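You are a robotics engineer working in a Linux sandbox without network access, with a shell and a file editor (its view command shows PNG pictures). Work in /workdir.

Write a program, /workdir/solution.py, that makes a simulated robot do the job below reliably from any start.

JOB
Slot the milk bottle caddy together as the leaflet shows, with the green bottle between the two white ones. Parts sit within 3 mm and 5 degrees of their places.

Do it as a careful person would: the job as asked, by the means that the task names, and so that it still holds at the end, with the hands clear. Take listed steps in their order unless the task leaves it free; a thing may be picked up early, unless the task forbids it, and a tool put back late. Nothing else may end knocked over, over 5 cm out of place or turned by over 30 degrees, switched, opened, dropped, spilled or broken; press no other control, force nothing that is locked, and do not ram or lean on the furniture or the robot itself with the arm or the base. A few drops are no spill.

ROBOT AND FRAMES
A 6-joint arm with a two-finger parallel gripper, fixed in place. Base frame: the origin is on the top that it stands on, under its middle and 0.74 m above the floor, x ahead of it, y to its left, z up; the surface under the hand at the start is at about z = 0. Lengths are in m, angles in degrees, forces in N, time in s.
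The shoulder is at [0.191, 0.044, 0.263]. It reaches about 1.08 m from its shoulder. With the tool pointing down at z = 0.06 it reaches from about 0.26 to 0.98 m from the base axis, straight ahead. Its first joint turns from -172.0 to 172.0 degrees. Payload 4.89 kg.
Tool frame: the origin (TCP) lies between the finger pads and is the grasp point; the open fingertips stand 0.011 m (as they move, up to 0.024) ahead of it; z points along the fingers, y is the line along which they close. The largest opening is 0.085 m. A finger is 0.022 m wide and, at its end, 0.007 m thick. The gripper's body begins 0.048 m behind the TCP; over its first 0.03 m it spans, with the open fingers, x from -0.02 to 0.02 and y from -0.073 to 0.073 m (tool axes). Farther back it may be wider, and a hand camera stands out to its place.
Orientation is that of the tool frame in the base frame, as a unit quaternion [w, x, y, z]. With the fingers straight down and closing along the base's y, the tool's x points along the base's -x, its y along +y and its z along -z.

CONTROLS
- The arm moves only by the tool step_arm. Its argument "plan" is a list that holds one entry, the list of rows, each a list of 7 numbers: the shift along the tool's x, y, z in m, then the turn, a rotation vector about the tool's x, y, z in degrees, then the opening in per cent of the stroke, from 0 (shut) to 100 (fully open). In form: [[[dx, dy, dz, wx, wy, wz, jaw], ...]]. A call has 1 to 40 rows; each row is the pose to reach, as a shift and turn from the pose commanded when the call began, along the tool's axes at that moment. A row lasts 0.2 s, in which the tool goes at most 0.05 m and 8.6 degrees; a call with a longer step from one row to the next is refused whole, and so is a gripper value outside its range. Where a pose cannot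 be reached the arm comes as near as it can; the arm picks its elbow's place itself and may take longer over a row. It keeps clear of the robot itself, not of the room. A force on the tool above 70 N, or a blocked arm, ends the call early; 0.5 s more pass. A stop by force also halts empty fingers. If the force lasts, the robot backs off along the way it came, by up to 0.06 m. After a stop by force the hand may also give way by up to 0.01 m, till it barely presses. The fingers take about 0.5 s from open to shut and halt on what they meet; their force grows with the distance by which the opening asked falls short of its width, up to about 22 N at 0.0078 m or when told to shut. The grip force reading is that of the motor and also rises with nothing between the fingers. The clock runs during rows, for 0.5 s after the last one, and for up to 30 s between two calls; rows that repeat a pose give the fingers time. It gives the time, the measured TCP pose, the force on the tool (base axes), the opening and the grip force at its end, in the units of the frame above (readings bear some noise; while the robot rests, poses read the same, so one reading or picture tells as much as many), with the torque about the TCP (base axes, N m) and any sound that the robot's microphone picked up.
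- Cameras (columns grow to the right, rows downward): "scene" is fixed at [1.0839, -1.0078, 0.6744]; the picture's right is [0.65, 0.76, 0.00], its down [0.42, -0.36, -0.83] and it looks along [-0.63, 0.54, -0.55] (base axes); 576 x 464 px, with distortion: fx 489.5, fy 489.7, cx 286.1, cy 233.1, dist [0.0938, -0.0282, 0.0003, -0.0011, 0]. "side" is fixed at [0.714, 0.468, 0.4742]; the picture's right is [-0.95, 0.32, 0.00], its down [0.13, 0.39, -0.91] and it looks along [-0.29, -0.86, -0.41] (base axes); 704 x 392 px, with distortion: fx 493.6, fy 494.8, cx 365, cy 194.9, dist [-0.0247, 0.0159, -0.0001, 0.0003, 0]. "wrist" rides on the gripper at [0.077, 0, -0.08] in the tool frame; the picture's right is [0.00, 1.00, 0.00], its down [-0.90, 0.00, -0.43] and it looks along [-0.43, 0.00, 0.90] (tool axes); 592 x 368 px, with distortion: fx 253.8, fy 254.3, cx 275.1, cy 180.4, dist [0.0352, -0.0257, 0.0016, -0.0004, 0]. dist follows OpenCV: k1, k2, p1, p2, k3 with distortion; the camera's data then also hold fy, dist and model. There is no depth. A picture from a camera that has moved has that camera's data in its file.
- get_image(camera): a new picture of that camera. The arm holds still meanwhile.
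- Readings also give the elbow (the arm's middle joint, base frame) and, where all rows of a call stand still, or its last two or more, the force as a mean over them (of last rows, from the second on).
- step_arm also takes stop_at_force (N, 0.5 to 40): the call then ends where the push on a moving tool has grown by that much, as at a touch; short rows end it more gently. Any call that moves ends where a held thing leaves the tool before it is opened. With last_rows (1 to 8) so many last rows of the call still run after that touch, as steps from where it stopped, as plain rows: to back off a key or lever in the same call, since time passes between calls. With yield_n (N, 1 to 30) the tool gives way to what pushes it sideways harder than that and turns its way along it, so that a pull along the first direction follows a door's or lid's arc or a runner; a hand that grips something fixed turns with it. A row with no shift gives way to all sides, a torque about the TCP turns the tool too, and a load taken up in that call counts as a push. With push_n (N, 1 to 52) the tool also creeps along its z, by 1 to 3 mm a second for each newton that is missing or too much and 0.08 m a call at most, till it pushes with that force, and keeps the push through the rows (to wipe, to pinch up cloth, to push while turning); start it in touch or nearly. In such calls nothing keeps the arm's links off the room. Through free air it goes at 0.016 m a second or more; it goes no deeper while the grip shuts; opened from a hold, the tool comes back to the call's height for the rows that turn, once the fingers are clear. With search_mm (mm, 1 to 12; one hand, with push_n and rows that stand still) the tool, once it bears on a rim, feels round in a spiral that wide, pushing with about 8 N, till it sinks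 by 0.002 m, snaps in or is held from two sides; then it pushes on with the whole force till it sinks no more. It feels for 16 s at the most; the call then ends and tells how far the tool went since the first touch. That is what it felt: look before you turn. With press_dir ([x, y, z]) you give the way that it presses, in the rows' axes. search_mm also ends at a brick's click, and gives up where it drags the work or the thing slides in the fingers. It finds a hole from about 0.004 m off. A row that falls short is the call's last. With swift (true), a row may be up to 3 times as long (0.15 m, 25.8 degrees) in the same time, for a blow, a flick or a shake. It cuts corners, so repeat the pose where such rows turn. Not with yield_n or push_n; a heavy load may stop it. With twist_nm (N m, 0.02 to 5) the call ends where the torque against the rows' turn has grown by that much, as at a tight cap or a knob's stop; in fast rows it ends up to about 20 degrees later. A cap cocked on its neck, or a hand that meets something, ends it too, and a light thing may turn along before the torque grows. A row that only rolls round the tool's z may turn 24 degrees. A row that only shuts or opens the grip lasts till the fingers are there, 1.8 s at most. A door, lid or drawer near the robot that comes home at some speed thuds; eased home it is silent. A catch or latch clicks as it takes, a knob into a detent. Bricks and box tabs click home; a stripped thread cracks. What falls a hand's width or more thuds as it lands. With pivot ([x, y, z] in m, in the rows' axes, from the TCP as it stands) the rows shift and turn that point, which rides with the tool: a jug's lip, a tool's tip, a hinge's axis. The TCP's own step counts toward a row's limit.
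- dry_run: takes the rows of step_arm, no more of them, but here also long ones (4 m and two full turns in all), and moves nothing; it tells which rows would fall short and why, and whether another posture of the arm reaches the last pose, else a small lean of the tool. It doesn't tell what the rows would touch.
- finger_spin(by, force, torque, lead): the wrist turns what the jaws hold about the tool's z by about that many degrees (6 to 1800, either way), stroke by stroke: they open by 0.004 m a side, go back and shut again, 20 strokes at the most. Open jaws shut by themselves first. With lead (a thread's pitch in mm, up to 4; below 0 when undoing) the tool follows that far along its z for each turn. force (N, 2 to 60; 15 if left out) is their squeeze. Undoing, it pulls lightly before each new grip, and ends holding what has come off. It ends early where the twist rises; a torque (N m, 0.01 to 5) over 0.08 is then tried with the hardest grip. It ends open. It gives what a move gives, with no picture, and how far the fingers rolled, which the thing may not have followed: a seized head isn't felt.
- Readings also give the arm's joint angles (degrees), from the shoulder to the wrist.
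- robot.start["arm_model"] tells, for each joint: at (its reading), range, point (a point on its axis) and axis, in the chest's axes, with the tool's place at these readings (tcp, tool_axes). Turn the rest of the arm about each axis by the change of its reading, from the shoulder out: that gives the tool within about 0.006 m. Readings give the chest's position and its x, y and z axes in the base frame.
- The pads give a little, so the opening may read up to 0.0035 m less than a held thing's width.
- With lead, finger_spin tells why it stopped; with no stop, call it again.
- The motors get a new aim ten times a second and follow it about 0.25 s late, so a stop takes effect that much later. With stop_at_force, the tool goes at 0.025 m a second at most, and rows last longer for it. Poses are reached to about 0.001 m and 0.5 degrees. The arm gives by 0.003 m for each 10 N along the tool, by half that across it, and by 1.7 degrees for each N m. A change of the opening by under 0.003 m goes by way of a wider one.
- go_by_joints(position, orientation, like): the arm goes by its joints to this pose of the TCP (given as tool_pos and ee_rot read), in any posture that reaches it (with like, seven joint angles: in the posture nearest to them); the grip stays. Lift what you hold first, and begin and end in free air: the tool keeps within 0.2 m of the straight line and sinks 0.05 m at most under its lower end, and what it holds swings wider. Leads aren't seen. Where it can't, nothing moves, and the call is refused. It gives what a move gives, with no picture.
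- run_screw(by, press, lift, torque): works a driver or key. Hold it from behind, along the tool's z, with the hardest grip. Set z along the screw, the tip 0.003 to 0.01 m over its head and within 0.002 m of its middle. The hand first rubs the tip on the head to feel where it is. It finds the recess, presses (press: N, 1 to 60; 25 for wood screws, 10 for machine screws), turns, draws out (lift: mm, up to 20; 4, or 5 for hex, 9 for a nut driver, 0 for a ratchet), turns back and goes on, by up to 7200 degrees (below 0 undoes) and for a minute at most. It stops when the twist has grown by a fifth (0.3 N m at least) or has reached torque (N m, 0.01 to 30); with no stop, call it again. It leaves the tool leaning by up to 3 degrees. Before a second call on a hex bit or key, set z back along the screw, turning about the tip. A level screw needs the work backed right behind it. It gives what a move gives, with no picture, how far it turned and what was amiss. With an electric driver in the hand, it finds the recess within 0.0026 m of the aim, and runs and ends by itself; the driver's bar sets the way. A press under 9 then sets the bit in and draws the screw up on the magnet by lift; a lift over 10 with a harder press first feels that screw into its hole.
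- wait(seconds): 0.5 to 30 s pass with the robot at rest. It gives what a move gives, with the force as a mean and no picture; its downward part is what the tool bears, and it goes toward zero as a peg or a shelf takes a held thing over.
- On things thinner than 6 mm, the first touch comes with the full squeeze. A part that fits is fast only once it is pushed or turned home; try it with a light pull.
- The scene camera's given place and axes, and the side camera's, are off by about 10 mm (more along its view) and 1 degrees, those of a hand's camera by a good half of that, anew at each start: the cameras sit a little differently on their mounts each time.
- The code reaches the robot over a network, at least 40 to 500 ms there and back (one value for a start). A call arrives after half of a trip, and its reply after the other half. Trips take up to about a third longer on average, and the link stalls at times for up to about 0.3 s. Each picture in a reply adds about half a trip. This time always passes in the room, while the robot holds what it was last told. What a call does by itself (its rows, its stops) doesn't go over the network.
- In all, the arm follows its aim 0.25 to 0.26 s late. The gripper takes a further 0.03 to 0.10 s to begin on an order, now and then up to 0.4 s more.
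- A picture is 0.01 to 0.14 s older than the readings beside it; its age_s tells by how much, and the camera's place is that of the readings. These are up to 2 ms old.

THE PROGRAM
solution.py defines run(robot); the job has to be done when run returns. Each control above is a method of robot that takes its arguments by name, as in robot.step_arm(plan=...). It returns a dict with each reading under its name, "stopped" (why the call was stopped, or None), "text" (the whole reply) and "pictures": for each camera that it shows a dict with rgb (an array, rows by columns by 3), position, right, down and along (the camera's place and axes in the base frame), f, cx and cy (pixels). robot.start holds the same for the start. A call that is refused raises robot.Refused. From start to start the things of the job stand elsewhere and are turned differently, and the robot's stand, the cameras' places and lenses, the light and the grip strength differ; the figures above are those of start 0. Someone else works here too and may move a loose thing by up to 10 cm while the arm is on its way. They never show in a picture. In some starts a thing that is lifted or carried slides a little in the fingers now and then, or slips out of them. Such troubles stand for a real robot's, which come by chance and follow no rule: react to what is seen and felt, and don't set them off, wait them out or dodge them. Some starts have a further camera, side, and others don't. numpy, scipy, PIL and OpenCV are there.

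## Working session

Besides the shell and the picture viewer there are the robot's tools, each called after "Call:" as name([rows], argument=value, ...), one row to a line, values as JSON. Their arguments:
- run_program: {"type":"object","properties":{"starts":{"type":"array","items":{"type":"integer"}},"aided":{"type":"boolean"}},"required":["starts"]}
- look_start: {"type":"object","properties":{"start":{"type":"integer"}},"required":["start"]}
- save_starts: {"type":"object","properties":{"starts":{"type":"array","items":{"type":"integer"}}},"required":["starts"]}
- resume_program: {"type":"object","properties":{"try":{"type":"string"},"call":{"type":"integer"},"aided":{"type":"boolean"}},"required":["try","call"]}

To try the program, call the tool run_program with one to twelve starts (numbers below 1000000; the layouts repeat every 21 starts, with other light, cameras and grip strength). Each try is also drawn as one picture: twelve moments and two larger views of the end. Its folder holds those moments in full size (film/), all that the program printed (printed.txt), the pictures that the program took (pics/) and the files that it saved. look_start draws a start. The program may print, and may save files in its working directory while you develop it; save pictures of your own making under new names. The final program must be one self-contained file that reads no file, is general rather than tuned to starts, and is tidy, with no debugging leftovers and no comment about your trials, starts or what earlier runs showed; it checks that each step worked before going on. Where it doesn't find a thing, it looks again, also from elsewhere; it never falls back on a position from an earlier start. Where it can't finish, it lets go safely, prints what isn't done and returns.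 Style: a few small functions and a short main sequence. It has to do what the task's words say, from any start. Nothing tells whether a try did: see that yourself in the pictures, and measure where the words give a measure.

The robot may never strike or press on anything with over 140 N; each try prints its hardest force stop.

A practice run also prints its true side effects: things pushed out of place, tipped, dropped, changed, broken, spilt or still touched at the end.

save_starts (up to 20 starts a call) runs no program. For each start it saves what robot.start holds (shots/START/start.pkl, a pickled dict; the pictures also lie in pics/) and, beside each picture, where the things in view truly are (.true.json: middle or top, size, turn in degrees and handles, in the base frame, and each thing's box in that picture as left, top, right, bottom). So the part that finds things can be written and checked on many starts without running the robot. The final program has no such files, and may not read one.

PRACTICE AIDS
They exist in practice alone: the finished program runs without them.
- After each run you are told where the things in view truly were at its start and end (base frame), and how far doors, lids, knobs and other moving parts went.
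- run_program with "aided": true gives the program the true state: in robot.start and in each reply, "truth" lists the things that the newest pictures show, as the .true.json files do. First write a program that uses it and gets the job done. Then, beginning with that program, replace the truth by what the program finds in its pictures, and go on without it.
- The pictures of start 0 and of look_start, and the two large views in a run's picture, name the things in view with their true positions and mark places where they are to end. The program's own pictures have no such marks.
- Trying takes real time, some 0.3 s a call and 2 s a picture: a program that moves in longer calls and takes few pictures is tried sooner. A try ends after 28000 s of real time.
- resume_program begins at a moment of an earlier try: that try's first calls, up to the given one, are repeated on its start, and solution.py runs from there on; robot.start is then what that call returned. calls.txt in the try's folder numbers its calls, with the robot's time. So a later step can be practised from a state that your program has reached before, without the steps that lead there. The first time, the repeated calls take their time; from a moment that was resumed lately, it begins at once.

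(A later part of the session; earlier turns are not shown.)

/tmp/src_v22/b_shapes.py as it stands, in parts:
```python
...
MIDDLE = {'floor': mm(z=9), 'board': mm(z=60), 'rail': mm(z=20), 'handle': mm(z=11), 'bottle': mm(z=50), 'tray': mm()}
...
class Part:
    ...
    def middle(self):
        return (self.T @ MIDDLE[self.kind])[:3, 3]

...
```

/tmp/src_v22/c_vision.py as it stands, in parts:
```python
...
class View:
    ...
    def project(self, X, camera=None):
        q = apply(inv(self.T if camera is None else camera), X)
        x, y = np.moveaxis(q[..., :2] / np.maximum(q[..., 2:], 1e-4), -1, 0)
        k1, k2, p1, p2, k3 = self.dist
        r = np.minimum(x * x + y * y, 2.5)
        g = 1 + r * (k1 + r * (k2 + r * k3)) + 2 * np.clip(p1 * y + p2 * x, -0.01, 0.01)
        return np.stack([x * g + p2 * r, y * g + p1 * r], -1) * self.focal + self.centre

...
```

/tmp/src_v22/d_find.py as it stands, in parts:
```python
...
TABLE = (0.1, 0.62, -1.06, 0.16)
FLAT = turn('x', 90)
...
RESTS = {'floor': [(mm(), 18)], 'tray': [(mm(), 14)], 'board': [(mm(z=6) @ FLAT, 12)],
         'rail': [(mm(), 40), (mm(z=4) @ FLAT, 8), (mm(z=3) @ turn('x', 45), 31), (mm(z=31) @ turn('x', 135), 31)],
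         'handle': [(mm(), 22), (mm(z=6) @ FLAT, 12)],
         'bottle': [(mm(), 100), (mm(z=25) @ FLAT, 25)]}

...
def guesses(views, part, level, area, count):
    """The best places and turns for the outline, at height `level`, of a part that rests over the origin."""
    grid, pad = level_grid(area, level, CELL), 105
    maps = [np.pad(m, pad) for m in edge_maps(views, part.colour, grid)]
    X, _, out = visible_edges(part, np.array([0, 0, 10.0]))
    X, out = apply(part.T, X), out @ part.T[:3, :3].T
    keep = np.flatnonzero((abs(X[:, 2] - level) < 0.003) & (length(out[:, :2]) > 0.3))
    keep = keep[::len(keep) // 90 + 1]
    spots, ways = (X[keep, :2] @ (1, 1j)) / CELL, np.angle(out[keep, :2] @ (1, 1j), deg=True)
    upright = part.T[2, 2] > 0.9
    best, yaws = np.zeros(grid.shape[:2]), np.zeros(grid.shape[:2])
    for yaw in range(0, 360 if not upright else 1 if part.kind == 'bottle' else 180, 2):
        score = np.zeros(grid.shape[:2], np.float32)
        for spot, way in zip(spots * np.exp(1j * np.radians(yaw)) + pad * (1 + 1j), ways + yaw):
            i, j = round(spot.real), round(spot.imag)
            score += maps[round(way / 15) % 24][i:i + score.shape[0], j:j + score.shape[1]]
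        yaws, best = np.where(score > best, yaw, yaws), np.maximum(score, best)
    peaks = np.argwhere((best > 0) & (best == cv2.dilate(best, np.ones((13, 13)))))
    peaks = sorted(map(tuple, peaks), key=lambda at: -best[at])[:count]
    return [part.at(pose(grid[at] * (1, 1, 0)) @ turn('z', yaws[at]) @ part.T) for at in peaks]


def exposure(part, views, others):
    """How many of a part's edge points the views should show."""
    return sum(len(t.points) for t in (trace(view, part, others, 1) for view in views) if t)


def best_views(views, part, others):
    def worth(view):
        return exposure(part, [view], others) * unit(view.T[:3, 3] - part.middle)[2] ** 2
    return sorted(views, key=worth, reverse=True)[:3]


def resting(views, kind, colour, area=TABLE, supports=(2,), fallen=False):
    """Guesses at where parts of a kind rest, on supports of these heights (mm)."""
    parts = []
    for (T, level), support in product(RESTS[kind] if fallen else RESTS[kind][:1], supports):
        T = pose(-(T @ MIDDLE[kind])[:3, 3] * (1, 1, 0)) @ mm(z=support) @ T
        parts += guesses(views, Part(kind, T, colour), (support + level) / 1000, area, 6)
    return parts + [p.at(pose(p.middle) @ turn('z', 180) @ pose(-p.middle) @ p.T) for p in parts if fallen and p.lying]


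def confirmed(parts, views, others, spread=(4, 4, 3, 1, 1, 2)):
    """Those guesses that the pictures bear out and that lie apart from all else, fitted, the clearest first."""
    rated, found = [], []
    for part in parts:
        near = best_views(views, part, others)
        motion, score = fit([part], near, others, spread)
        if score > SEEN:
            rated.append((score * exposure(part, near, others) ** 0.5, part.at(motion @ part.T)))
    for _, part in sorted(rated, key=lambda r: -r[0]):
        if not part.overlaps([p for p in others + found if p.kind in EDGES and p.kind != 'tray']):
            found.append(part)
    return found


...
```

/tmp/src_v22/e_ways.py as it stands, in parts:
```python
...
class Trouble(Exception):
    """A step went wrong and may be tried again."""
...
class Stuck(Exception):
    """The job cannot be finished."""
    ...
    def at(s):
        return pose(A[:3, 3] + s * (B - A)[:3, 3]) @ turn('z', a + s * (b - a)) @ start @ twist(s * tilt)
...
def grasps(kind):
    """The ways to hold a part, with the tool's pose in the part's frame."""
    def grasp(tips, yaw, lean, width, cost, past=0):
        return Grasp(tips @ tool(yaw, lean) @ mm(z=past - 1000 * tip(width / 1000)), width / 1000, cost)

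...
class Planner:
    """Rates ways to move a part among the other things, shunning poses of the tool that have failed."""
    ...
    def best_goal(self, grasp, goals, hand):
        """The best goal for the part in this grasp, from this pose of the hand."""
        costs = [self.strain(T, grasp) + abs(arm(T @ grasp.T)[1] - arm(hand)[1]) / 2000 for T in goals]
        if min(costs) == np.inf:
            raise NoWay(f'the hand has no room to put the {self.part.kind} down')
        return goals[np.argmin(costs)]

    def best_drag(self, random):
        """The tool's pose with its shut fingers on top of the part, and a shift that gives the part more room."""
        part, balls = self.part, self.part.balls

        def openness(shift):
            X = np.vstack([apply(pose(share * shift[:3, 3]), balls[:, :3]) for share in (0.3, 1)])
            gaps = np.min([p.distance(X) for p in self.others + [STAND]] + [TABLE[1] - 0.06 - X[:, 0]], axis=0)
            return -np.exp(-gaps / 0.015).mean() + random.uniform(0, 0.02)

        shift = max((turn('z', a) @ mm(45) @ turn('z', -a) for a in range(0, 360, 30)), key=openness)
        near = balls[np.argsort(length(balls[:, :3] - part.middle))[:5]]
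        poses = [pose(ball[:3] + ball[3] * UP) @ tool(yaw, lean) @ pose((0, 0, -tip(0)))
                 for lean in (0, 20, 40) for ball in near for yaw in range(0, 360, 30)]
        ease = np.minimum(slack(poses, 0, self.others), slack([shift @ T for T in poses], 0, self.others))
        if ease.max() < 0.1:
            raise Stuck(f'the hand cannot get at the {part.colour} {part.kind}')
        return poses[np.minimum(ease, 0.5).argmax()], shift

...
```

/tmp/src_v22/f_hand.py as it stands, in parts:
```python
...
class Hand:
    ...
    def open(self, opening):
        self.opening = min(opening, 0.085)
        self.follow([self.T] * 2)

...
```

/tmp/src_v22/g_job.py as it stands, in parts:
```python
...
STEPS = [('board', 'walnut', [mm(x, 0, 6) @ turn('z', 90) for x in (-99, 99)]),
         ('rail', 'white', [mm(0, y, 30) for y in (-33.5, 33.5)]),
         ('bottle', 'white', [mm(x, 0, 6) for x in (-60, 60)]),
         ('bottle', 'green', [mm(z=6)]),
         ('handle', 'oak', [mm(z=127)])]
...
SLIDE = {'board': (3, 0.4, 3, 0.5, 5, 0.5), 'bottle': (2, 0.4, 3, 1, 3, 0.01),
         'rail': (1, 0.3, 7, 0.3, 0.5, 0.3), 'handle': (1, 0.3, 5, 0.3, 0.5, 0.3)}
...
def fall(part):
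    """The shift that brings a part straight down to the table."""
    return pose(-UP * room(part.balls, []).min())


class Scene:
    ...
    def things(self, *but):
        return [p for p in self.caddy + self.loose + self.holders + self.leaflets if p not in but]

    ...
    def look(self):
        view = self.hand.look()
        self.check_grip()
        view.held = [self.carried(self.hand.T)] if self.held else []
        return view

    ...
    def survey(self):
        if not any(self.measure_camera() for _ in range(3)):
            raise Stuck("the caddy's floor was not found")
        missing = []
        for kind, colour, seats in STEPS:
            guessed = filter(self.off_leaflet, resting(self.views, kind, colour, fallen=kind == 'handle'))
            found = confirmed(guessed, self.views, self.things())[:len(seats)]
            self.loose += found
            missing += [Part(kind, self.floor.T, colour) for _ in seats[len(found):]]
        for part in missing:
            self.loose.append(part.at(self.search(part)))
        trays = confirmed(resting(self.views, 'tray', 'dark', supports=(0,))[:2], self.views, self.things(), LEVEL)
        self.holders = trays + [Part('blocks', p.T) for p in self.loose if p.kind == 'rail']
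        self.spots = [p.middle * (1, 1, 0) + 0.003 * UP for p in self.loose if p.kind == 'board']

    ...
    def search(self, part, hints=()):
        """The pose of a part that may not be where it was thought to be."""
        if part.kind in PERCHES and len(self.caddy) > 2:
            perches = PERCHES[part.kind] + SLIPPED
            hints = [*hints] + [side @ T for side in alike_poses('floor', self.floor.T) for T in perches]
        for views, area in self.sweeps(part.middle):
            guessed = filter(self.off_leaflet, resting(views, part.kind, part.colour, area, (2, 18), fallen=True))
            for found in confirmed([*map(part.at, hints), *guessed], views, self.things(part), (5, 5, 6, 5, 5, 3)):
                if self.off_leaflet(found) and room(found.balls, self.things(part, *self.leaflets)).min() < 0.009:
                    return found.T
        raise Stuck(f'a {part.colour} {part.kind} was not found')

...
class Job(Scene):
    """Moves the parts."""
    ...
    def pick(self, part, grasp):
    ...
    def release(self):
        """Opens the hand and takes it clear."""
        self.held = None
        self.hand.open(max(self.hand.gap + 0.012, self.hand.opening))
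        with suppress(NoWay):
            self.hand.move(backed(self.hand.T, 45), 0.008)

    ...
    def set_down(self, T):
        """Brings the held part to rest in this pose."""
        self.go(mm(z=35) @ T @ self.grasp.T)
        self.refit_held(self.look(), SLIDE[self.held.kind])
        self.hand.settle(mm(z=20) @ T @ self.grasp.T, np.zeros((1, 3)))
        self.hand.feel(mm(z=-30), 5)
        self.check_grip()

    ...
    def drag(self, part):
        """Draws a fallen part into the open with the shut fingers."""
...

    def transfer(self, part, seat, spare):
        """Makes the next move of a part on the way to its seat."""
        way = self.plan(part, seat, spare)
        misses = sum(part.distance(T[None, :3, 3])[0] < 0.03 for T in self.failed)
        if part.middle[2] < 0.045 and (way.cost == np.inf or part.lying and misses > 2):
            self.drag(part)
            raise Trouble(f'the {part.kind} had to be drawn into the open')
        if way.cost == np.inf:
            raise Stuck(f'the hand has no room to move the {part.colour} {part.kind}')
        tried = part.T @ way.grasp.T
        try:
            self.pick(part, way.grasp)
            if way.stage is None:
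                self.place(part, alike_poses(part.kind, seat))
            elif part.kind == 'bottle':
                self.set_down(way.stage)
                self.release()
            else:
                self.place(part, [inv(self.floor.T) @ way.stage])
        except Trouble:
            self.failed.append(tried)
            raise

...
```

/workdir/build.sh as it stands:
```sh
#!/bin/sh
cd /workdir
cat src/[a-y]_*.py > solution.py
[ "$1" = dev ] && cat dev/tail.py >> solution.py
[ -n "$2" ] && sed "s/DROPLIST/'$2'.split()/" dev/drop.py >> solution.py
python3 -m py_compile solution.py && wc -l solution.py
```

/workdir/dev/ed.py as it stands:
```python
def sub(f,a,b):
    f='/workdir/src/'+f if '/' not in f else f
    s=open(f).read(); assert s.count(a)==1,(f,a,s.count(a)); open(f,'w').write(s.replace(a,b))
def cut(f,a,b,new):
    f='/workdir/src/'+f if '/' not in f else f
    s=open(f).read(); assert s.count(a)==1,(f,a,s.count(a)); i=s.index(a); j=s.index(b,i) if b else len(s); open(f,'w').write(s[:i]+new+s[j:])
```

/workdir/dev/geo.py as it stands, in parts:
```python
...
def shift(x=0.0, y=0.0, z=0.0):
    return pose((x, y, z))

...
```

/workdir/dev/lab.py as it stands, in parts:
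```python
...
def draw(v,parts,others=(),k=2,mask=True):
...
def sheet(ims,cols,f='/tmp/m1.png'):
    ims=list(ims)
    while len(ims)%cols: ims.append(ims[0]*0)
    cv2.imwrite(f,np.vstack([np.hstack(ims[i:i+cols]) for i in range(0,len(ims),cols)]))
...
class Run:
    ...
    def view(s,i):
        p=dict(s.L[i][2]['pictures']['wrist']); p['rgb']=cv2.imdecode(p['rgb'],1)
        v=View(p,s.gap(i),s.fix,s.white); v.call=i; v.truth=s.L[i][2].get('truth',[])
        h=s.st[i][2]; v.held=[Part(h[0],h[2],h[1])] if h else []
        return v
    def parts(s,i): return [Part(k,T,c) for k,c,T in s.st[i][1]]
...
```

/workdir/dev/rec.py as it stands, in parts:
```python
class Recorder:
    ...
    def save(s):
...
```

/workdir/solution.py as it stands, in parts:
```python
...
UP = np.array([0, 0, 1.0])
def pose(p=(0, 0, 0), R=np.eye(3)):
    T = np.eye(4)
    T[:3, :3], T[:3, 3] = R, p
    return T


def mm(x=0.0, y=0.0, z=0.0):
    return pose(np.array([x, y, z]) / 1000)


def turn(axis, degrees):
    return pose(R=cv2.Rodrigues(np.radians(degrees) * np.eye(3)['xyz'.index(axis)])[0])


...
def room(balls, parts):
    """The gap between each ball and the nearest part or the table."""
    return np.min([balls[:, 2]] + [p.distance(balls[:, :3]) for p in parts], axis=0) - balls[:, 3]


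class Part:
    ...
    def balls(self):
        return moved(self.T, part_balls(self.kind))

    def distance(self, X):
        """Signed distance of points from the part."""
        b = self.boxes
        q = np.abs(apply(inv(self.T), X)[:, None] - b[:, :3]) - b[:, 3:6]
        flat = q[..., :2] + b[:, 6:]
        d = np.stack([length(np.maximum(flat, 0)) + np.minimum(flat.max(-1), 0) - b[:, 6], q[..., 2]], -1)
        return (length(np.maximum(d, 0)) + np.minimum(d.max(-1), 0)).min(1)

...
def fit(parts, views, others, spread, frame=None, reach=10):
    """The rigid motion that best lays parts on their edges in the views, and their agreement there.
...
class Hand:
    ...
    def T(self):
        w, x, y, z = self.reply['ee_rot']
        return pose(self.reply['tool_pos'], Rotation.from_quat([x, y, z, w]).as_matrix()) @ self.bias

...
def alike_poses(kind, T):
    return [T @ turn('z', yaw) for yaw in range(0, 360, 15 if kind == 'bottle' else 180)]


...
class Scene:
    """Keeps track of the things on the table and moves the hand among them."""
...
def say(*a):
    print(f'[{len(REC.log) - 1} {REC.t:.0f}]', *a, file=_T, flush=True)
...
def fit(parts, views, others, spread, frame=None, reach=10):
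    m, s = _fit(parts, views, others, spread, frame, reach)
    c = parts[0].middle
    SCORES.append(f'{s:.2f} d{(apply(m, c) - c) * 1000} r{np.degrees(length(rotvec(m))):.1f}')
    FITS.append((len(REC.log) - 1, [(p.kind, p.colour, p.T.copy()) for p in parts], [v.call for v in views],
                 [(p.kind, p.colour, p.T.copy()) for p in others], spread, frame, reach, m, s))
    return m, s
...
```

```bash
cd /workdir; cat > /tmp/s.py <<'EOF'
exec(open('/workdir/dev/lab.py').read())
ims=[]
for run,ids in (('035_start6',(168,298)),('035_start1',(289,335))):
    A=Run(run)
    for i in ids:
        k=min(j for j in A.st if j>i); ps=A.parts(k); v=A.view(k)
        im=draw(v,[p for p in ps if p.kind in('blocks',)],k=2,mask=False); r=min((p for p in ps if p.kind=='rail'),key=lambda p:p.middle[2]); u=(v.project(r.middle)*2).astype(int)
        x=np.clip(u[0]-300,0,im.shape[1]-600); y=np.clip(u[1]-200,0,im.shape[0]-400); ims.append(im[y:y+400,x:x+600])
sheet(ims,2)
EOF
OMP_NUM_THREADS=1 python3 /tmp/s.py
```

```text
(no output)
```

View /tmp/m1.png

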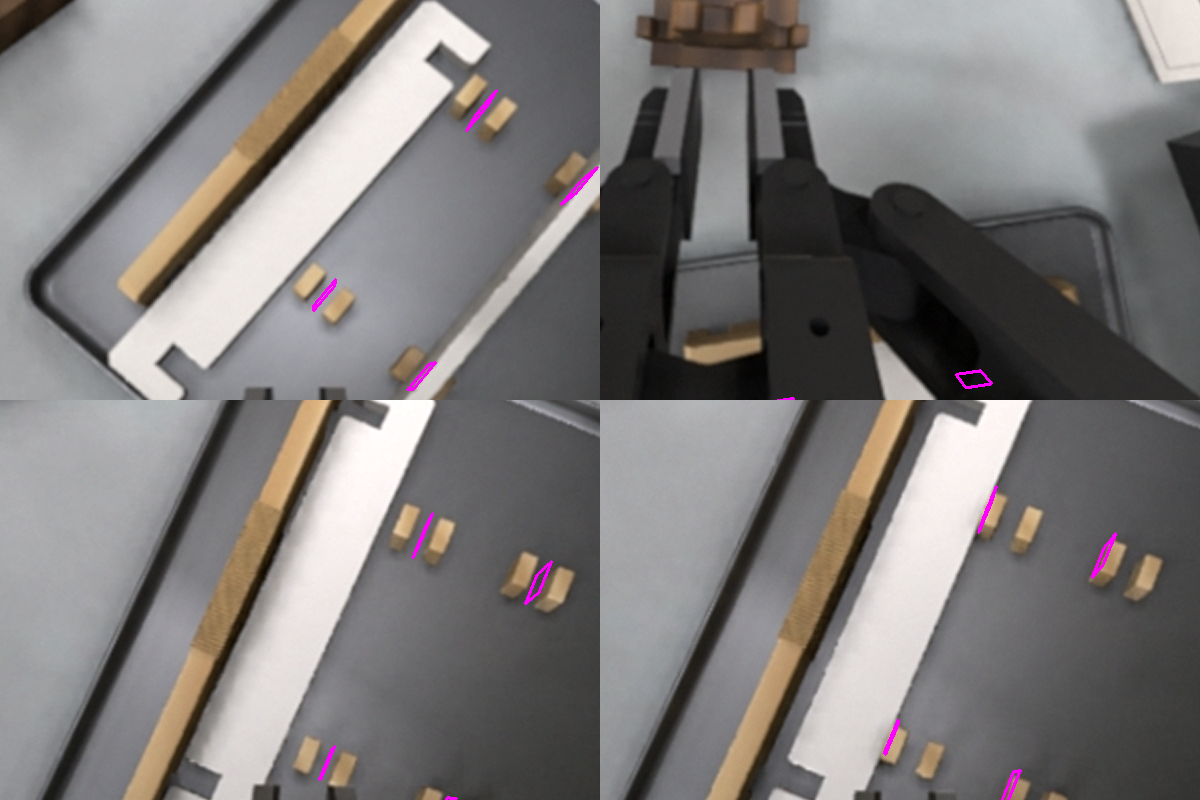

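```bash
cd /workdir; cat > /tmp/e1.py <<'EOF'
exec(open('dev/ed.py').read())
cut('d_find.py',"         'rail': [(mm(), 40), (mm(z=4)","         'bottle': [(mm(), 100)","""         'rail': [(mm(), 40), (mm(z=4) @ FLAT, 8), (mm(z=40) @ FLAT @ FLAT, 40),
                  (mm(z=3) @ turn('x', 45), 31), (mm(z=31) @ turn('x', 135), 31)],
         'handle': [(mm(), 22), (mm(z=6) @ FLAT, 12), (mm(z=22) @ FLAT @ FLAT, 22)],
""")
sub('d_find.py',"upright = part.T[2, 2] > 0.9","upright = abs(part.T[2, 2]) > 0.9")
sub('d_find.py',"""    return parts + [p.at(pose(p.middle) @ turn('z', 180) @ pose(-p.middle) @ p.T) for p in parts if fallen and p.lying]
""","""    flat = [p for p in parts if fallen and abs(p.T[2, 2]) < 0.1]
    return parts + [p.at(pose(p.middle) @ turn('z', 180) @ pose(-p.middle) @ p.T) for p in flat]
""")
sub('e_ways.py','''        """The tool's pose with its shut fingers on top of the part, and a shift that gives the part more room."""
''','''        """The tool's pose with its shut fingers on top of the part, and a shift that gives the part more room.

        A bar that stands upside down is drawn sideways, which lays it flat.
        """
''')
sub('e_ways.py',"""            return -np.exp(-gaps / 0.015).mean() + random.uniform(0, 0.02)
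""","""            tipping = (part.T[2, 2] < -0.9) * abs(shift[:3, 3] @ part.T[:3, 1]) / 0.1
            return tipping - np.exp(-gaps / 0.015).mean() + random.uniform(0, 0.02)
""")
sub('g_job.py','''    def transfer(self, part, seat, spare):
''','''    def set_aside(self, part):
        """Moves a part to where the end boards lay. False if it has no room there."""
        part.T, others = self.search(part, [part.T]), self.things(part)
        level = fall(part) @ pose(-part.middle * (1, 1, 0)) @ part.T
        spots = self.spots + [np.mean(self.spots, axis=0)]
        goals = [pose(spot) @ turn('z', yaw) @ level for spot in spots for yaw in range(0, 360, 15)]
        goals = [T for T in goals if min(p.distance(part.at(T).balls[:, :3]).min() for p in others) > 0.015]
        planner = Planner(part, others, self.failed)
        way = goals and planner.way(goals, [])
        if not way or way.cost == np.inf:
            return False
        self.failed.append(part.T @ way.grasp.T)
        self.pick(part, way.grasp)
        self.set_down(planner.best_goal(self.grasp, goals, self.hand.T))
        self.release()
        self.failed = []
        return True

    def blockers(self, part):
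        """The loose neighbours without which the fingers would have more room at a part."""
        def strain(*but):
            planner = Planner(part, self.things(part, *but), [])
            return min(planner.strain(part.T, grasp) for grasp in grasps(part.kind))
        near = [p for p in self.loose if p is not part and p.distance(part.balls[:, :3]).min() < 0.04]
        return sorted((p for p in near if strain(p) < strain() - 1), key=strain)

    def transfer(self, part, seat, spare):
''')
cut('g_job.py',"        if part.middle[2] < 0.045 and","        if way.cost == np.inf:\n            raise Stuck(f'the hand has no room to move","""        cramped = way.cost == np.inf or part.lying and misses > 2
        if cramped and any(map(self.set_aside, self.blockers(part))):
            return
        if cramped and part.middle[2] < 0.045:
            self.drag(part)
            raise Trouble(f'the {part.kind} had to be drawn into the open')
""")
EOF
python3 /tmp/e1.py; awk 'length>120' src/*.py
cat > dev/resume.py <<'EOF'
# python3 dev/resume.py RUN CALL KIND: dev solution.py that goes on from that call with a lost part of this kind
exec(open('/workdir/dev/lab.py').read())
import subprocess
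run,call,kind=sys.argv[1],int(sys.argv[2]),sys.argv[3]; A=Run(run)
k=max(i for i in A.st if i<=call); st=A.st[k][1]; k0=min(i for i in A.st if len(A.st[i][1])>10)
spots=[(p.middle*(1,1,0)+.003*UP).tolist() for p in A.parts(k0) if p.kind=='board']
subprocess.run(['/workdir/build.sh','dev'])
open('/workdir/solution.py','a').write(f'''
ST={[(a,b,T.tolist()) for a,b,T in st]!r}
def _survey(s):
    P=[Part(a,np.array(T),b) for a,b,T in ST]; s.hand.fix=np.array({A.fix.tolist()}); s.hand.white=np.array({A.white.tolist()})
    s.leaflets=[p for p in P if p.kind=='leaflet']; s.holders=[p for p in P if p.kind in('tray','blocks')]; s.spots=[np.array(x) for x in {spots}]
    seats=[P[0].T@S for _,_,ss in STEPS for S in ss]
    s.caddy=[P[0]]+[p for p in P if p.kind in SLIDE and min(abs(p.T-T).max() for T in seats)<1e-6]; s.loose=[p for p in P if p.kind in SLIDE and p not in s.caddy]
    STEPS[:]=[(a,b,[S for S in ss if min(abs(p.T-P[0].T@S).max() for p in s.caddy)>1e-6]) for a,b,ss in STEPS]
    s.hand.opening=s.hand.gap; s.views=[s.look()]
    part=min((p for p in s.loose if p.kind=={kind!r}),key=lambda p:p.middle[2]); part.T=s.search(part)
    STEPS[:]=[x for x in STEPS if x[0]=={kind!r}]
Job.survey=_survey; Job.make_room=lambda s:None; Job.check=lambda s:None
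''')
EOF
cat > /tmp/inv.py <<'EOF'
exec(open('/workdir/dev/lab.py').read())
def rate(V,ps,kind,colour,T):
    out=[]
    for U in (T,T@mm(z=22 if kind=='handle' else 40)@turn('x',180)):
        p=Part(kind,U,colour); near=best_views(V,p,ps); m,s=fit([p],near,ps,(5,5,6,5,5,3)); out.append(f"{s*exposure(p,near,ps)**.5:.1f}/{s:.2f}")
    return ' '.join(out)
for run,v,kind in (('035_start8',(473,475,477),'handle'),('035_start10',(274,276,278),'rail')):
    A=Run(run); k=min(i for i in A.st if i>v[-1]); ps=A.parts(k); r=min((p for p in ps if p.kind==kind),key=lambda p:p.middle[2])
    print('truly inverted',run,rate([A.view(i) for i in v],[p for p in ps if p is not r],kind,r.colour,r.T))
for run in sorted(os.listdir('runs')):
    if run[:3] in('028','034','035'):
        A=Run(run); V=[A.view(i) for i in sorted(A.st)[:12]]; ps=A.parts(min(k for k in A.st if len(A.st[k][1])>10))
        print(run,*[rate(V,[p for p in ps if p is not r and p.kind not in('tray','blocks')],r.kind,r.colour,r.T)+' |' for r in ps if r.kind in('handle','rail')],flush=True)
EOF
OMP_NUM_THREADS=1 python3 /tmp/inv.py
```

```text
truly inverted 035_start8 14.3/0.60 15.2/0.64
truly inverted 035_start10 7.4/0.42 8.4/0.47
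028_start101 13.7/0.56 12.1/0.49 | 12.6/0.50 11.5/0.45 | 17.5/0.70 15.8/0.63 |
028_start102 12.2/0.50 10.8/0.44 | 12.0/0.47 11.0/0.43 | 19.2/0.77 17.2/0.69 |
028_start103 12.1/0.48 10.9/0.43 | 11.4/0.49 10.2/0.43 | 12.0/0.54 11.3/0.50 |
028_start30 11.7/0.44 10.6/0.40 | 11.1/0.45 9.8/0.39 | 14.6/0.62 14.0/0.59 |
028_start43 10.8/0.44 9.9/0.41 | 10.7/0.43 10.1/0.40 | 15.0/0.63 14.1/0.59 |
028_start59 12.3/0.50 10.8/0.44 | 11.3/0.45 10.3/0.40 | 18.5/0.74 16.8/0.67 |
028_start95 15.2/0.59 13.6/0.52 | 15.1/0.62 13.4/0.55 | 18.2/0.72 16.2/0.64 |
028_start96 12.7/0.48 11.1/0.42 | 11.7/0.51 10.4/0.44 | 16.9/0.71 15.8/0.66 |
034_start12 15.2/0.57 13.5/0.50 | 13.7/0.59 12.5/0.53 | 18.3/0.77 17.0/0.71 |
034_start14 12.0/0.46 10.7/0.41 | 9.9/0.38 10.0/0.38 | 15.8/0.67 14.7/0.62 |
034_start19 14.9/0.56 13.0/0.49 | 12.3/0.53 10.9/0.46 | 13.7/0.61 12.6/0.55 |
035_start1 13.5/0.54 12.4/0.49 | 13.1/0.54 11.7/0.48 | 17.2/0.73 16.2/0.68 |
035_start10 12.3/0.49 11.1/0.44 | 11.6/0.48 10.3/0.42 | 16.3/0.66 15.1/0.61 |
035_start15 13.4/0.51 11.9/0.48 | 11.0/0.45 10.0/0.40 | 14.3/0.57 13.0/0.51 |
035_start3 13.0/0.52 11.8/0.47 | 11.3/0.44 10.1/0.39 | 16.8/0.70 15.3/0.64 |
035_start6 13.7/0.52 12.0/0.45 | 13.0/0.56 11.7/0.50 | 16.3/0.64 14.9/0.59 |
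035_start8 12.5/0.51 11.3/0.46 | 12.3/0.48 11.5/0.44 | 15.8/0.67 14.2/0.60 |
```

```bash
cd /workdir; cat > /tmp/e1.py <<'EOF'
exec(open('dev/ed.py').read())
cut('d_find.py',"def resting(","        T = pose(-(T @ MIDDLE","""def resting(views, kind, colour, area=TABLE, supports=(2,), rests=1):
    \"\"\"Guesses at where parts of a kind lie, in their first so many rests, on supports of these heights (mm).\"\"\"
    parts = []
    for (T, level), support in product(RESTS[kind][:rests], supports):
""")
sub('d_find.py',"if fallen and abs(p.T[2, 2]) < 0.1]","if kind in ('rail', 'handle') and abs(p.T[2, 2]) < 0.1]")
sub('d_find.py',"""            rated.append((score * exposure(part, near, others) ** 0.5, part.at(motion @ part.T)))
""","""            likely = 0.97 if part.T[2, 2] < -0.9 else 1
            rated.append((likely * score * exposure(part, near, others) ** 0.5, part.at(motion @ part.T)))
""")
sub('g_job.py',"fallen=kind == 'handle')","rests=2 if kind == 'handle' else 1)")
sub('g_job.py',"(2, 18), fallen=True)","(2, 18), rests=5)")
EOF
python3 /tmp/e1.py; awk 'length>120' src/*.py; grep -n fallen src/*.py; grep "DROPPED\|find_caddy ->" runs/035_start6/trace.txt | head -3; grep -n "\[289 \|\[28[0-9] " runs/035_start1/trace.txt | head -4; head -3 runs/035_start6/calls.txt;  python3 dev/resume.py 035_start6 162 rail
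```

```text
src/g_job.py:413:        """Frees the hand safely. What it has lost is taken to have fallen straight down."""
src/g_job.py:437:        """Draws a fallen part into the open with the shut fingers."""
[154 257] DROPPED rail
[162 270] find_caddy -> floor err [ 0.1  0.1 -0.1] yaw -0.0 tilt 0.0/0
[185 342] find_caddy -> floor err [ 0.2  0.1 -0.2] yaw -0.0 tilt 0.1/0
121:[283 575] refit_caddy -> 0.53 d[-0.6  0.3 -0.2] r0.3 floor err [-0.  -1.4  0.5] yaw 0.4 tilt 0.0/0
122:[283 575] find_caddy -> floor err [-0.  -1.4  0.5] yaw 0.4 tilt 0.0/0
123:[283 575] search white rail
124:[289 598] search -> rail err [-0.4 -1.2 -0.3] yaw -0.4 tilt 91.9/90
1 1.4 s step_arm
2 6.1 s step_arm
3 6.1 s get_image
1523 solution.py
```

Call:
resume_program(try="035_start6", call=162, aided=true)

```text
start 6: the program ran to its end; ended at 593 s after 163 calls; force stops 0; side effects: none; picture: runs/036_start6/film.png
truly, at the start (base frame, m): caddy floor middle [0.323, -0.436, 0.009], turned -111.0 degrees; caddy end board middle [0.31, -0.895, 0.01], turned 91.0 degrees; caddy side rail middle [0.334, -0.106, 0.024], turned 170.0 degrees; caddy end board middle [0.308, -0.767, 0.01], turned 91.0 degrees; caddy side rail middle [0.345, -0.047, 0.024], turned 170.0 degrees; caddy handle middle [0.323, -0.173, 0.015], turned 170.0 degrees; white milk bottle middle [0.464, -0.743, 0.054], turned -179.0 degrees; green milk bottle middle [0.467, -0.913, 0.054], turned -179.0 degrees; white milk bottle middle [0.486, -0.815, 0.054], turned -87.0 degrees; caddy leaflet middle [0.004, -0.441, 0.133], turned 92.0 degrees
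truly, at the end (base frame, m): caddy floor middle [0.322, -0.434, 0.009], turned -111.0 degrees; caddy end board middle [0.358, -0.342, 0.079], turned -21.0 degrees; caddy side rail middle [0.353, -0.446, 0.05], turned 69.0 degrees; caddy end board middle [0.287, -0.527, 0.079], turned 159.0 degrees; caddy side rail middle [0.291, -0.422, 0.05], turned -111.0 degrees; caddy handle middle [0.322, -0.833, 0.01], turned -134.0 degrees; white milk bottle middle [0.464, -0.743, 0.054], turned -179.0 degrees; green milk bottle middle [0.467, -0.913, 0.054], turned -179.0 degrees; white milk bottle middle [0.486, -0.815, 0.054], turned -87.0 degrees; caddy leaflet middle [0.004, -0.441, 0.133], turned 92.0 degrees; caddy rail tray middle [0.338, -0.086, 0.009], turned 80.0 degrees
Trying again: stopped in row 8: the held thing left the tool; the commanded pose is now the measured one.
The caddy is together.
calls 164 t 593 cpu 89
```

```bash
cd /workdir; grep -v "refit_caddy\|settle\|refit_held" runs/036_start6/trace.txt | head -24 | cut -c1-130; python3 dev/resume.py 035_start1 283 rail
```

```text
[1 0] search white rail
[7 282] search -> rail err [0.6 0.4 0.1] yaw -0.3 tilt 90.2/90
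[7 282] plan -> rail cost inf g[0] stage False
[7 282] plan -> rail cost inf g[0] stage False
[7 282] plan -> rail cost inf g[0] stage False
[7 282] search oak handle
[13 306] search -> handle err [-0.1 -0.3 -0.8] yaw 0.3 tilt 0.3/0
[13 306] pick ==== oak handle
[18 321] refit -> 0.49 d[ 0.2  0.1 -0.7] r0.2 handle err [ 0.1 -0.2 -1.4] yaw 0.2 tilt 0.1/0
[23 327] feel left [-0.3  0.1  0.3] r [ 0.  0. -0.] gap 0.0279
[27 336]    stop stopped in row 8: the held thing left the tool; the commanded pose is now the measured one [0.8, -0.2, 0.4]
[27 336] let_go 
[35 347] find_caddy -> floor err [-0.1  0.1  0.1] yaw -0.1 tilt 0.0/0
[35 347] search white rail
[41 364] search -> rail err [0.7 0.3 0.1] yaw -0.3 tilt 90.4/90
[41 364] plan -> rail cost inf g[0] stage False
[41 364] search oak handle
[48 389] search -> handle err [-0.2  0.3 -0.4] yaw -0.0 tilt 96.7/102
[48 389] pick ==== oak handle
[53 406] refit -> 0.50 d[1.2 0.3 0.9] r0.3 handle err [1.  0.6 0.4] yaw 0.1 tilt 96.9/102
[59 414] feel left [ 0.5 -0.1 -0. ] r [-0.  0.  0.] gap 0.0379
[69 438] feel left [ 0.8 -0.9  5.3] r [ 0.1  0.1 -0. ] gap 0.0219
[71 441] plan -> rail cost 5.19 g[22] stage True
[71 441] pick ==== white rail
1523 solution.py
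```

Call:
resume_program(try="035_start1", call=283, aided=true)

```text
start 1: the program ran to its end; ended at 841 s after 115 calls; force stops 0; side effects: none; picture: runs/037_start1/film.png
truly, at the start (base frame, m): caddy floor middle [0.365, -0.35, 0.009], turned 143.0 degrees; caddy end board middle [0.331, -0.831, 0.01], turned 85.0 degrees; caddy side rail middle [0.405, -0.073, 0.024], turned -172.0 degrees; caddy end board middle [0.342, -0.704, 0.01], turned 85.0 degrees; caddy side rail middle [0.397, -0.013, 0.024], turned -172.0 degrees; caddy handle middle [0.414, -0.14, 0.015], turned -172.0 degrees; white milk bottle middle [0.488, -0.687, 0.054], turned -114.0 degrees; green milk bottle middle [0.46, -0.859, 0.054], turned 22.0 degrees; white milk bottle middle [0.492, -0.782, 0.054], turned 175.0 degrees; caddy leaflet middle [0.053, -0.505, 0.133], turned 94.0 degrees
truly, at the end (base frame, m): caddy floor middle [0.364, -0.351, 0.009], turned 143.0 degrees; caddy end board middle [0.331, -0.831, 0.01], turned 85.0 degrees; caddy side rail middle [0.406, -0.288, 0.004], turned -35.0 degrees; caddy end board middle [0.502, -0.454, 0.017], turned -127.0 degrees; caddy side rail middle [0.337, -0.37, 0.029], turned 141.0 degrees; caddy handle middle [0.416, -0.145, 0.015], turned -171.0 degrees; white milk bottle middle [0.488, -0.687, 0.054], turned -114.0 degrees; green milk bottle middle [0.46, -0.859, 0.054], turned 22.0 degrees; white milk bottle middle [0.492, -0.782, 0.054], turned 175.0 degrees; caddy board tray middle [0.397, -0.773, 0.007], turned 85.0 degrees
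Trying again: stopped in row 7: the held thing left the tool; the commanded pose is now the measured one.
Not finished: the caddy was not found. Parts not put in: none
calls 116 t 841 cpu 105
```

```bash
cd /workdir; head -12 runs/037_start1/trace.txt | cut -c1-140; ls runs/037_start1/film | head -20; python3 -c "
from PIL import Image
im=Image.open('runs/037_start1/film.png'); print(im.size); im.crop((0,0,1280,600)).save('/tmp/m1.png')"
```

```text
[1 0] search white rail
[24 632] search -> rail err [-0.  -1.9  0.1] yaw -0.1 tilt 92.8/91
[24 632] plan -> rail cost 7.68 g[52] stage True
[24 632] plan -> rail cost 7.68 g[52] stage True
[24 632] pick ==== white rail
[29 660] refit -> 0.57 d[0.  1.6 1.8] r0.4 rail err [ 0.  -0.3  1.9] yaw -0.1 tilt 93.0/91
[31 662] settle 2 [-0.2  0.1  0.5]
[32 665] feel left [ 0.5 -0.7 -0.3] r [-0. -0. -0.] gap 0.0559
[34 667] refit_held -> 0.56 d[-0.3  0.8 -0.1] r0.1 rail err [-0.7  0.   2. ] yaw -0.1 tilt 93.2/91 n 1
[40 683] refit_held -> 0.28 d[ 1.2  1.7 -1.5] r0.1 rail err [-0.9  0.3  0.5] yaw 2.1 tilt 32.3/31 n 1
[40 683] refit_caddy -> 0.26 d[-0.7 -2.3 -0.1] r0.6 floor err [-0.4  0.2  0.7] yaw 0.6 tilt 0.0/0
[42 685] refit_held -> 0.27 d[ 0.   0.1 -0.1] r0.0 rail err [-0.3 -0.2  0.1] yaw 2.6 tilt 31.8/31 n 1
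00_0s.png
01_29s.png
02_92s.png
03_116s.png
04_146s.png
05_183s.png
06_250s.png
07_319s.png
08_411s.png
09_510s.png
10_691s.png
11_841s.png
(1280, 1000)
```

View /tmp/m1.png

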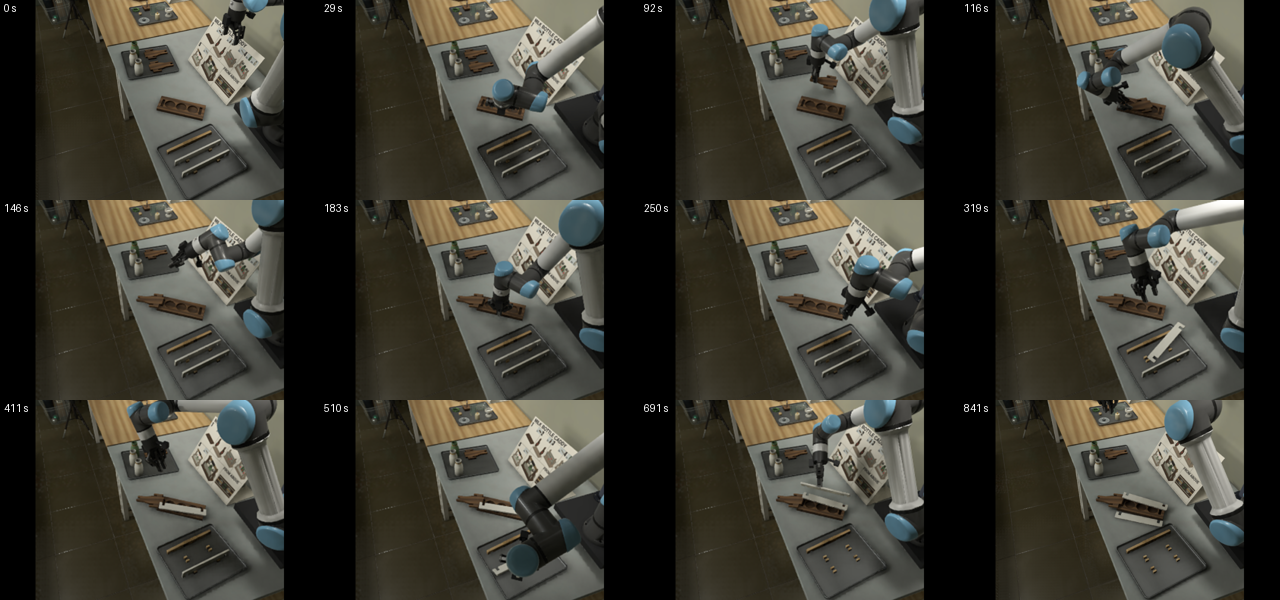

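```bash
cd /workdir; python3 dev/resume.py 035_start10 272 rail
```

```text
1523 solution.py
```

Call:
resume_program(try="035_start10", call=272, aided=true)

```text
start 10: the program ran to its end; ended at 1094 s after 171 calls; force stops 0; side effects: none; picture: runs/038_start10/film.png
truly, at the start (base frame, m): caddy floor middle [0.329, -0.411, 0.009], turned 63.0 degrees; caddy end board middle [0.352, -0.846, 0.01], turned 90.0 degrees; caddy side rail middle [0.395, -0.085, 0.024], turned -177.0 degrees; caddy end board middle [0.351, -0.718, 0.01], turned 90.0 degrees; caddy side rail middle [0.392, -0.026, 0.024], turned -177.0 degrees; caddy handle middle [0.382, -0.122, 0.015], turned -171.0 degrees; white milk bottle middle [0.526, -0.518, 0.05], turned -150.0 degrees; green milk bottle middle [0.508, -0.866, 0.054], turned -180.0 degrees; white milk bottle middle [0.492, -0.708, 0.054], turned 83.0 degrees; caddy rail tray middle [0.394, -0.066, 0.009], turned 93.0 degrees
truly, at the end (base frame, m): caddy floor middle [0.329, -0.41, 0.009], turned 63.0 degrees; caddy end board middle [0.402, -0.275, 0.02], turned -20.0 degrees; caddy side rail middle [0.324, -0.411, 0.108], turned 62.0 degrees; caddy end board middle [0.284, -0.498, 0.079], turned 153.0 degrees; caddy side rail middle [0.295, -0.42, 0.069], turned -121.0 degrees; caddy handle middle [0.381, -0.121, 0.015], turned -169.0 degrees; white milk bottle middle [0.526, -0.518, 0.05], turned -150.0 degrees; green milk bottle middle [0.508, -0.866, 0.054], turned -180.0 degrees; white milk bottle middle [0.492, -0.708, 0.054], turned 83.0 degrees; caddy board tray middle [0.413, -0.782, 0.007], turned 90.0 degrees
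Trying again: stopped in row 1: the held thing left the tool; the commanded pose is now the measured one.
Trying again: stopped in row 18: the held thing left the tool; the commanded pose is now the measured one.
Not finished: a white rail was not found. Parts not put in: none
calls 172 t 1094 cpu 184
```

```bash
cd /workdir; grep  "search ->\|drag\|plan\|raised" runs/038_start10/trace.txt | head -14 | cut -c1-130; python3 dev/resume.py 035_start8 471 handle
```

```text
[26 684] search -> rail err [-1.1 -0.   0.2] yaw -0.0 tilt 96.9/98
[26 684] plan -> rail cost 5.59 g[26] stage True
[26 684] plan -> rail cost 5.59 g[26] stage True
[75 814] search -> rail err [-0.9 -0.5  0.3] yaw -0.3 tilt 82.0/81
[75 814] plan -> rail cost 5.42 g[8] stage True
[103 895] search -> rail err [-1.3  0.4 -0.8] yaw -0.5 tilt 81.9/82
[103 895] plan -> rail cost 5.85 g[40] stage True
[169 1070] search raised Stuck('a white rail was not found')
1523 solution.py
```

Call:
resume_program(try="035_start8", call=471, aided=true)

```text
start 8: the program ran to its end; ended at 1019 s after 72 calls; force stops 0; side effects: none; picture: runs/039_start8/film.png
truly, at the start (base frame, m): caddy floor middle [0.265, -0.415, 0.009], turned -88.0 degrees; caddy end board middle [0.281, -0.832, 0.01], turned 90.0 degrees; caddy side rail middle [0.376, -0.09, 0.024], turned 178.0 degrees; caddy end board middle [0.281, -0.704, 0.01], turned 90.0 degrees; caddy side rail middle [0.379, -0.03, 0.024], turned 178.0 degrees; caddy handle middle [0.4, 0.034, 0.015], turned 179.0 degrees; white milk bottle middle [0.382, -0.569, 0.05], turned -127.0 degrees; green milk bottle middle [0.451, -0.774, 0.054], turned 124.0 degrees; white milk bottle middle [0.454, -0.662, 0.054], turned 16.0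 degrees; caddy leaflet middle [0.028, -0.5, 0.133], turned 102.0 degrees; caddy board tray middle [0.342, -0.768, 0.007], turned 90.0 degrees
truly, at the end (base frame, m): caddy floor middle [0.266, -0.415, 0.009], turned -88.0 degrees; caddy end board middle [0.269, -0.514, 0.079], turned -178.0 degrees; caddy side rail middle [0.346, -0.247, 0.012], turned -166.0 degrees; caddy end board middle [0.262, -0.316, 0.079], turned -178.0 degrees; caddy side rail middle [0.18, -0.424, 0.004], turned -80.0 degrees; caddy handle middle [0.266, -0.415, 0.138], turned 92.0 degrees; white milk bottle middle [0.441, -0.577, 0.05], turned -127.0 degrees; green milk bottle middle [0.267, -0.414, 0.056], turned 106.0 degrees; white milk bottle middle [0.454, -0.662, 0.054], turned 16.0 degrees; caddy leaflet middle [0.028, -0.5, 0.133], turned 102.0 degrees; caddy board tray middle [0.342, -0.768, 0.007], turned 90.0 degrees
The caddy is together.
calls 73 t 1018 cpu 26
```

```bash
cd /workdir; grep  "search ->\|drag\|plan\|raised" runs/039_start8/trace.txt | head -14 | cut -c1-130
```

```text
[7 907] search -> handle err [ 0.3 -0.1 -1. ] yaw 0.1 tilt 91.7/91
[7 907] plan -> handle cost 6.55 g[8] stage True
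[7 907] plan -> handle cost 6.55 g[8] stage True
[40 970] search -> handle err [-0.4  0.8 -0.2] yaw 0.1 tilt 52.5/51
[40 970] plan -> handle cost 4.49 g[62] stage False
```

```bash
cd /workdir; cat > dev/flip.py <<'EOF'

FLIP = ['rail', 'handle']
_search0 = Scene.search
def _s0(self, part, hints=()):
    T = _search0(self, part, hints)
    if part.kind in FLIP and abs(T[2, 2]) < 0.6 and T[2, 3] < 0.06:
        FLIP.remove(part.kind); part.flipped = 1
        return T @ mm(z=22 if part.kind == 'handle' else 40) @ turn('y', 180)
    return T
Scene.search = _s0
_hover1 = Job.hover_over
def _h1(self, goals, height):
    if getattr(self.held, 'flipped', 0) and goals[0][2, 2] > 0.9:
        self.held.flipped = 0; d = self.spots[1] - self.spots[0]
        G = alike_poses('rail', pose(np.mean(self.spots, axis=0) + (0.02, 0, 0)) @ turn('z', np.degrees(np.arctan2(d[1], d[0]))))
        self.set_down(Planner(self.held, self.things(self.held), []).best_goal(self.grasp, G, self.hand.T)); self.release()
        say('FLIPPED'); raise Trouble('fixture stood it on its back')
    return _hover1(self, goals, height)
Job.hover_over = _h1
EOF
./build.sh dev "rail handle"; cat dev/flip.py >> solution.py; python3 -m py_compile solution.py
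```

```text
1552 solution.py
```

Call:
run_program(starts=[15,9], aided=true)

```text
start 15: the program ran to its end; ended at 2251 s after 1240 calls; force stops 0; side effects: none; picture: runs/040_start15/film.png
truly, at the start (base frame, m): caddy floor middle [0.451, -0.347, 0.009], turned 17.0 degrees; caddy end board middle [0.342, -0.814, 0.01], turned 88.0 degrees; caddy side rail middle [0.402, -0.116, 0.024], turned -178.0 degrees; caddy end board middle [0.346, -0.686, 0.01], turned 88.0 degrees; caddy side rail middle [0.4, -0.056, 0.024], turned -178.0 degrees; caddy handle middle [0.353, -0.212, 0.016], turned 3.0 degrees; white milk bottle middle [0.521, -0.564, 0.05], turned -92.0 degrees; green milk bottle middle [0.479, -0.836, 0.054], turned -165.0 degrees; white milk bottle middle [0.508, -0.697, 0.054], turned -59.0 degrees; caddy rail tray middle [0.401, -0.096, 0.009], turned 92.0 degrees; caddy leaflet middle [0.087, -0.468, 0.133], turned 94.0 degrees
truly, at the end (base frame, m): caddy floor middle [0.432, -0.196, 0.019], turned -3.0 degrees; caddy end board middle [0.546, -0.103, 0.02], turned -91.0 degrees; caddy side rail middle [0.405, -0.06, 0.034], turned 2.0 degrees; caddy end board middle [0.337, -0.209, 0.093], turned 87.0 degrees; caddy side rail middle [0.401, -0.06, 0.074], turned -179.0 degrees; caddy handle middle [0.445, -0.484, 0.011], turned 30.0 degrees; white milk bottle middle [0.536, -0.52, 0.05], turned -82.0 degrees; green milk bottle middle [0.479, -0.836, 0.054], turned -165.0 degrees; white milk bottle middle [0.486, -0.639, 0.054], turned -19.0 degrees; caddy board tray middle [0.406, -0.739, 0.007], turned 91.0 degrees
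Trying again: stopped in row 4: the held thing left the tool; the commanded pose is now the measured one.
Trying again: the rail slipped out of the fingers.
Trying again: the hand has no room to put the rail down.
Trying again: the rail does not go in.
Trying again: the rail does not go in.
Trying again: the rail does not go in.
STUCK the white rail did not go into its seat
Trying again: the rail does not go in.
STUCK the caddy was not found
Trying again: the caddy is not where it was.
STUCK the caddy was not found
Trying again: the caddy is not where it was.
STUCK the caddy was not found
Trying again: the caddy is not where it was.
STUCK the caddy was not found
Trying again: the handle slipped out of the fingers.
STUCK the caddy was not found
Not finished: not seen in its seat: walnut board, walnut board. Parts not put in: white rail, white rail, white bottle, white bottle, green bottle, oak handle
calls 1241 t 2251 cpu 646

start 9: the program ran to its end; ended at 766 s after 377 calls; force stops 0; side effects: none; picture: runs/040_start9/film.png
truly, at the start (base frame, m): caddy floor middle [0.438, -0.421, 0.009], turned -28.0 degrees; caddy end board middle [0.336, -0.799, 0.01], turned 91.0 degrees; caddy side rail middle [0.419, -0.089, 0.024], turned -174.0 degrees; caddy end board middle [0.333, -0.671, 0.01], turned 91.0 degrees; caddy side rail middle [0.413, -0.029, 0.024], turned -174.0 degrees; caddy handle middle [0.457, -0.15, 0.015], turned 170.0 degrees; white milk bottle middle [0.489, -0.646, 0.054], turned -179.0 degrees; green milk bottle middle [0.472, -0.817, 0.054], turned -165.0 degrees; white milk bottle middle [0.491, -0.731, 0.054], turned -179.0 degrees; caddy rail tray middle [0.419, -0.069, 0.009], turned 96.0 degrees
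truly, at the end (base frame, m): caddy floor middle [0.44, -0.422, 0.009], turned -28.0 degrees; caddy end board middle [0.352, -0.375, 0.079], turned 62.0 degrees; caddy side rail middle [0.424, -0.451, 0.05], turned 152.0 degrees; caddy end board middle [0.527, -0.469, 0.079], turned 62.0 degrees; caddy side rail middle [0.456, -0.392, 0.05], turned 152.0 degrees; caddy handle middle [0.439, -0.422, 0.138], turned 152.0 degrees; white milk bottle middle [0.493, -0.45, 0.056], turned 152.0 degrees; green milk bottle middle [0.44, -0.422, 0.056], turned -148.0 degrees; white milk bottle middle [0.387, -0.394, 0.056], turned 168.0 degrees; caddy rail tray middle [0.419, -0.069, 0.009], turned 96.0 degrees; caddy leaflet middle [0.148, -0.385, 0.133], turned 81.0 degrees
Trying again: the rail slipped out of the fingers.
Trying again: stopped in row 4: the held thing left the tool; the commanded pose is now the measured one.
Trying again: the handle slipped out of the fingers.
The caddy is together.
calls 378 t 766 cpu 161
```

```bash
cd /workdir; for s in 15 9; do grep  "search ->\|drag ->\|raised\|FLIPPED\|DROPPED\|SOUND" runs/040_start$s/trace.txt | head -24 | cut -c1-110; echo; done
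```

```text
[99 158] pick raised Trouble('stopped in row 4: the held thing left the tool; the commanded pose is now the me
[114 193] search -> board err [-0.8 -0.9  0.2] yaw -0.2 tilt 90.1/90
[188 300] DROPPED rail
[202 330] search -> rail err [-0.5 -1.4  0.2] yaw 0.1 tilt 89.6/90
[208 355] search -> handle err [-0.4 -1.3 -1.3] yaw 0.4 tilt 1.1/0
[262 469] search -> rail err [ 3.5  0.4 -0.3] yaw 0.4 tilt 0.2/180
[298 542] search -> rail err [ 0.4 -0.7 -0.1] yaw 0.4 tilt 0.4/180
[409 718] search -> rail err [3.1 0.5 0. ] yaw 0.4 tilt 0.1/180
[534 909] search -> rail err [-0.3 -0.2 -0.2] yaw 0.3 tilt 0.2/180
[652 1093] search -> rail err [ 0.1 -0.7 -0.6] yaw 0.2 tilt 0.1/180
[961 1564] find_caddy raised Stuck('the caddy was not found')
[1029 1721] find_caddy raised Stuck('the caddy was not found')
[1097 1881] find_caddy raised Stuck('the caddy was not found')
[1159 2038] find_caddy raised Stuck('the caddy was not found')
[1178 2094] DROPPED handle
[1221 2184] find_caddy raised Stuck('the caddy was not found')
[1238 2248] check raised Stuck('not seen in its seat: walnut board, walnut board')

[141 266] DROPPED rail
[155 298] search -> rail err [ 1.1 -1.7 -0.3] yaw -0.1 tilt 0.2/0
[221 439] pick raised Trouble('stopped in row 4: the held thing left the tool; the commanded pose is now the m
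[236 482] search -> bottle err [ 0.9 -1.6  0.9] yaw 0.0 tilt 0.2/0
[331 660] DROPPED handle
[345 698] search -> handle err [ 0.3 -1.4 -1.5] yaw 0.1 tilt 0.1/0
```

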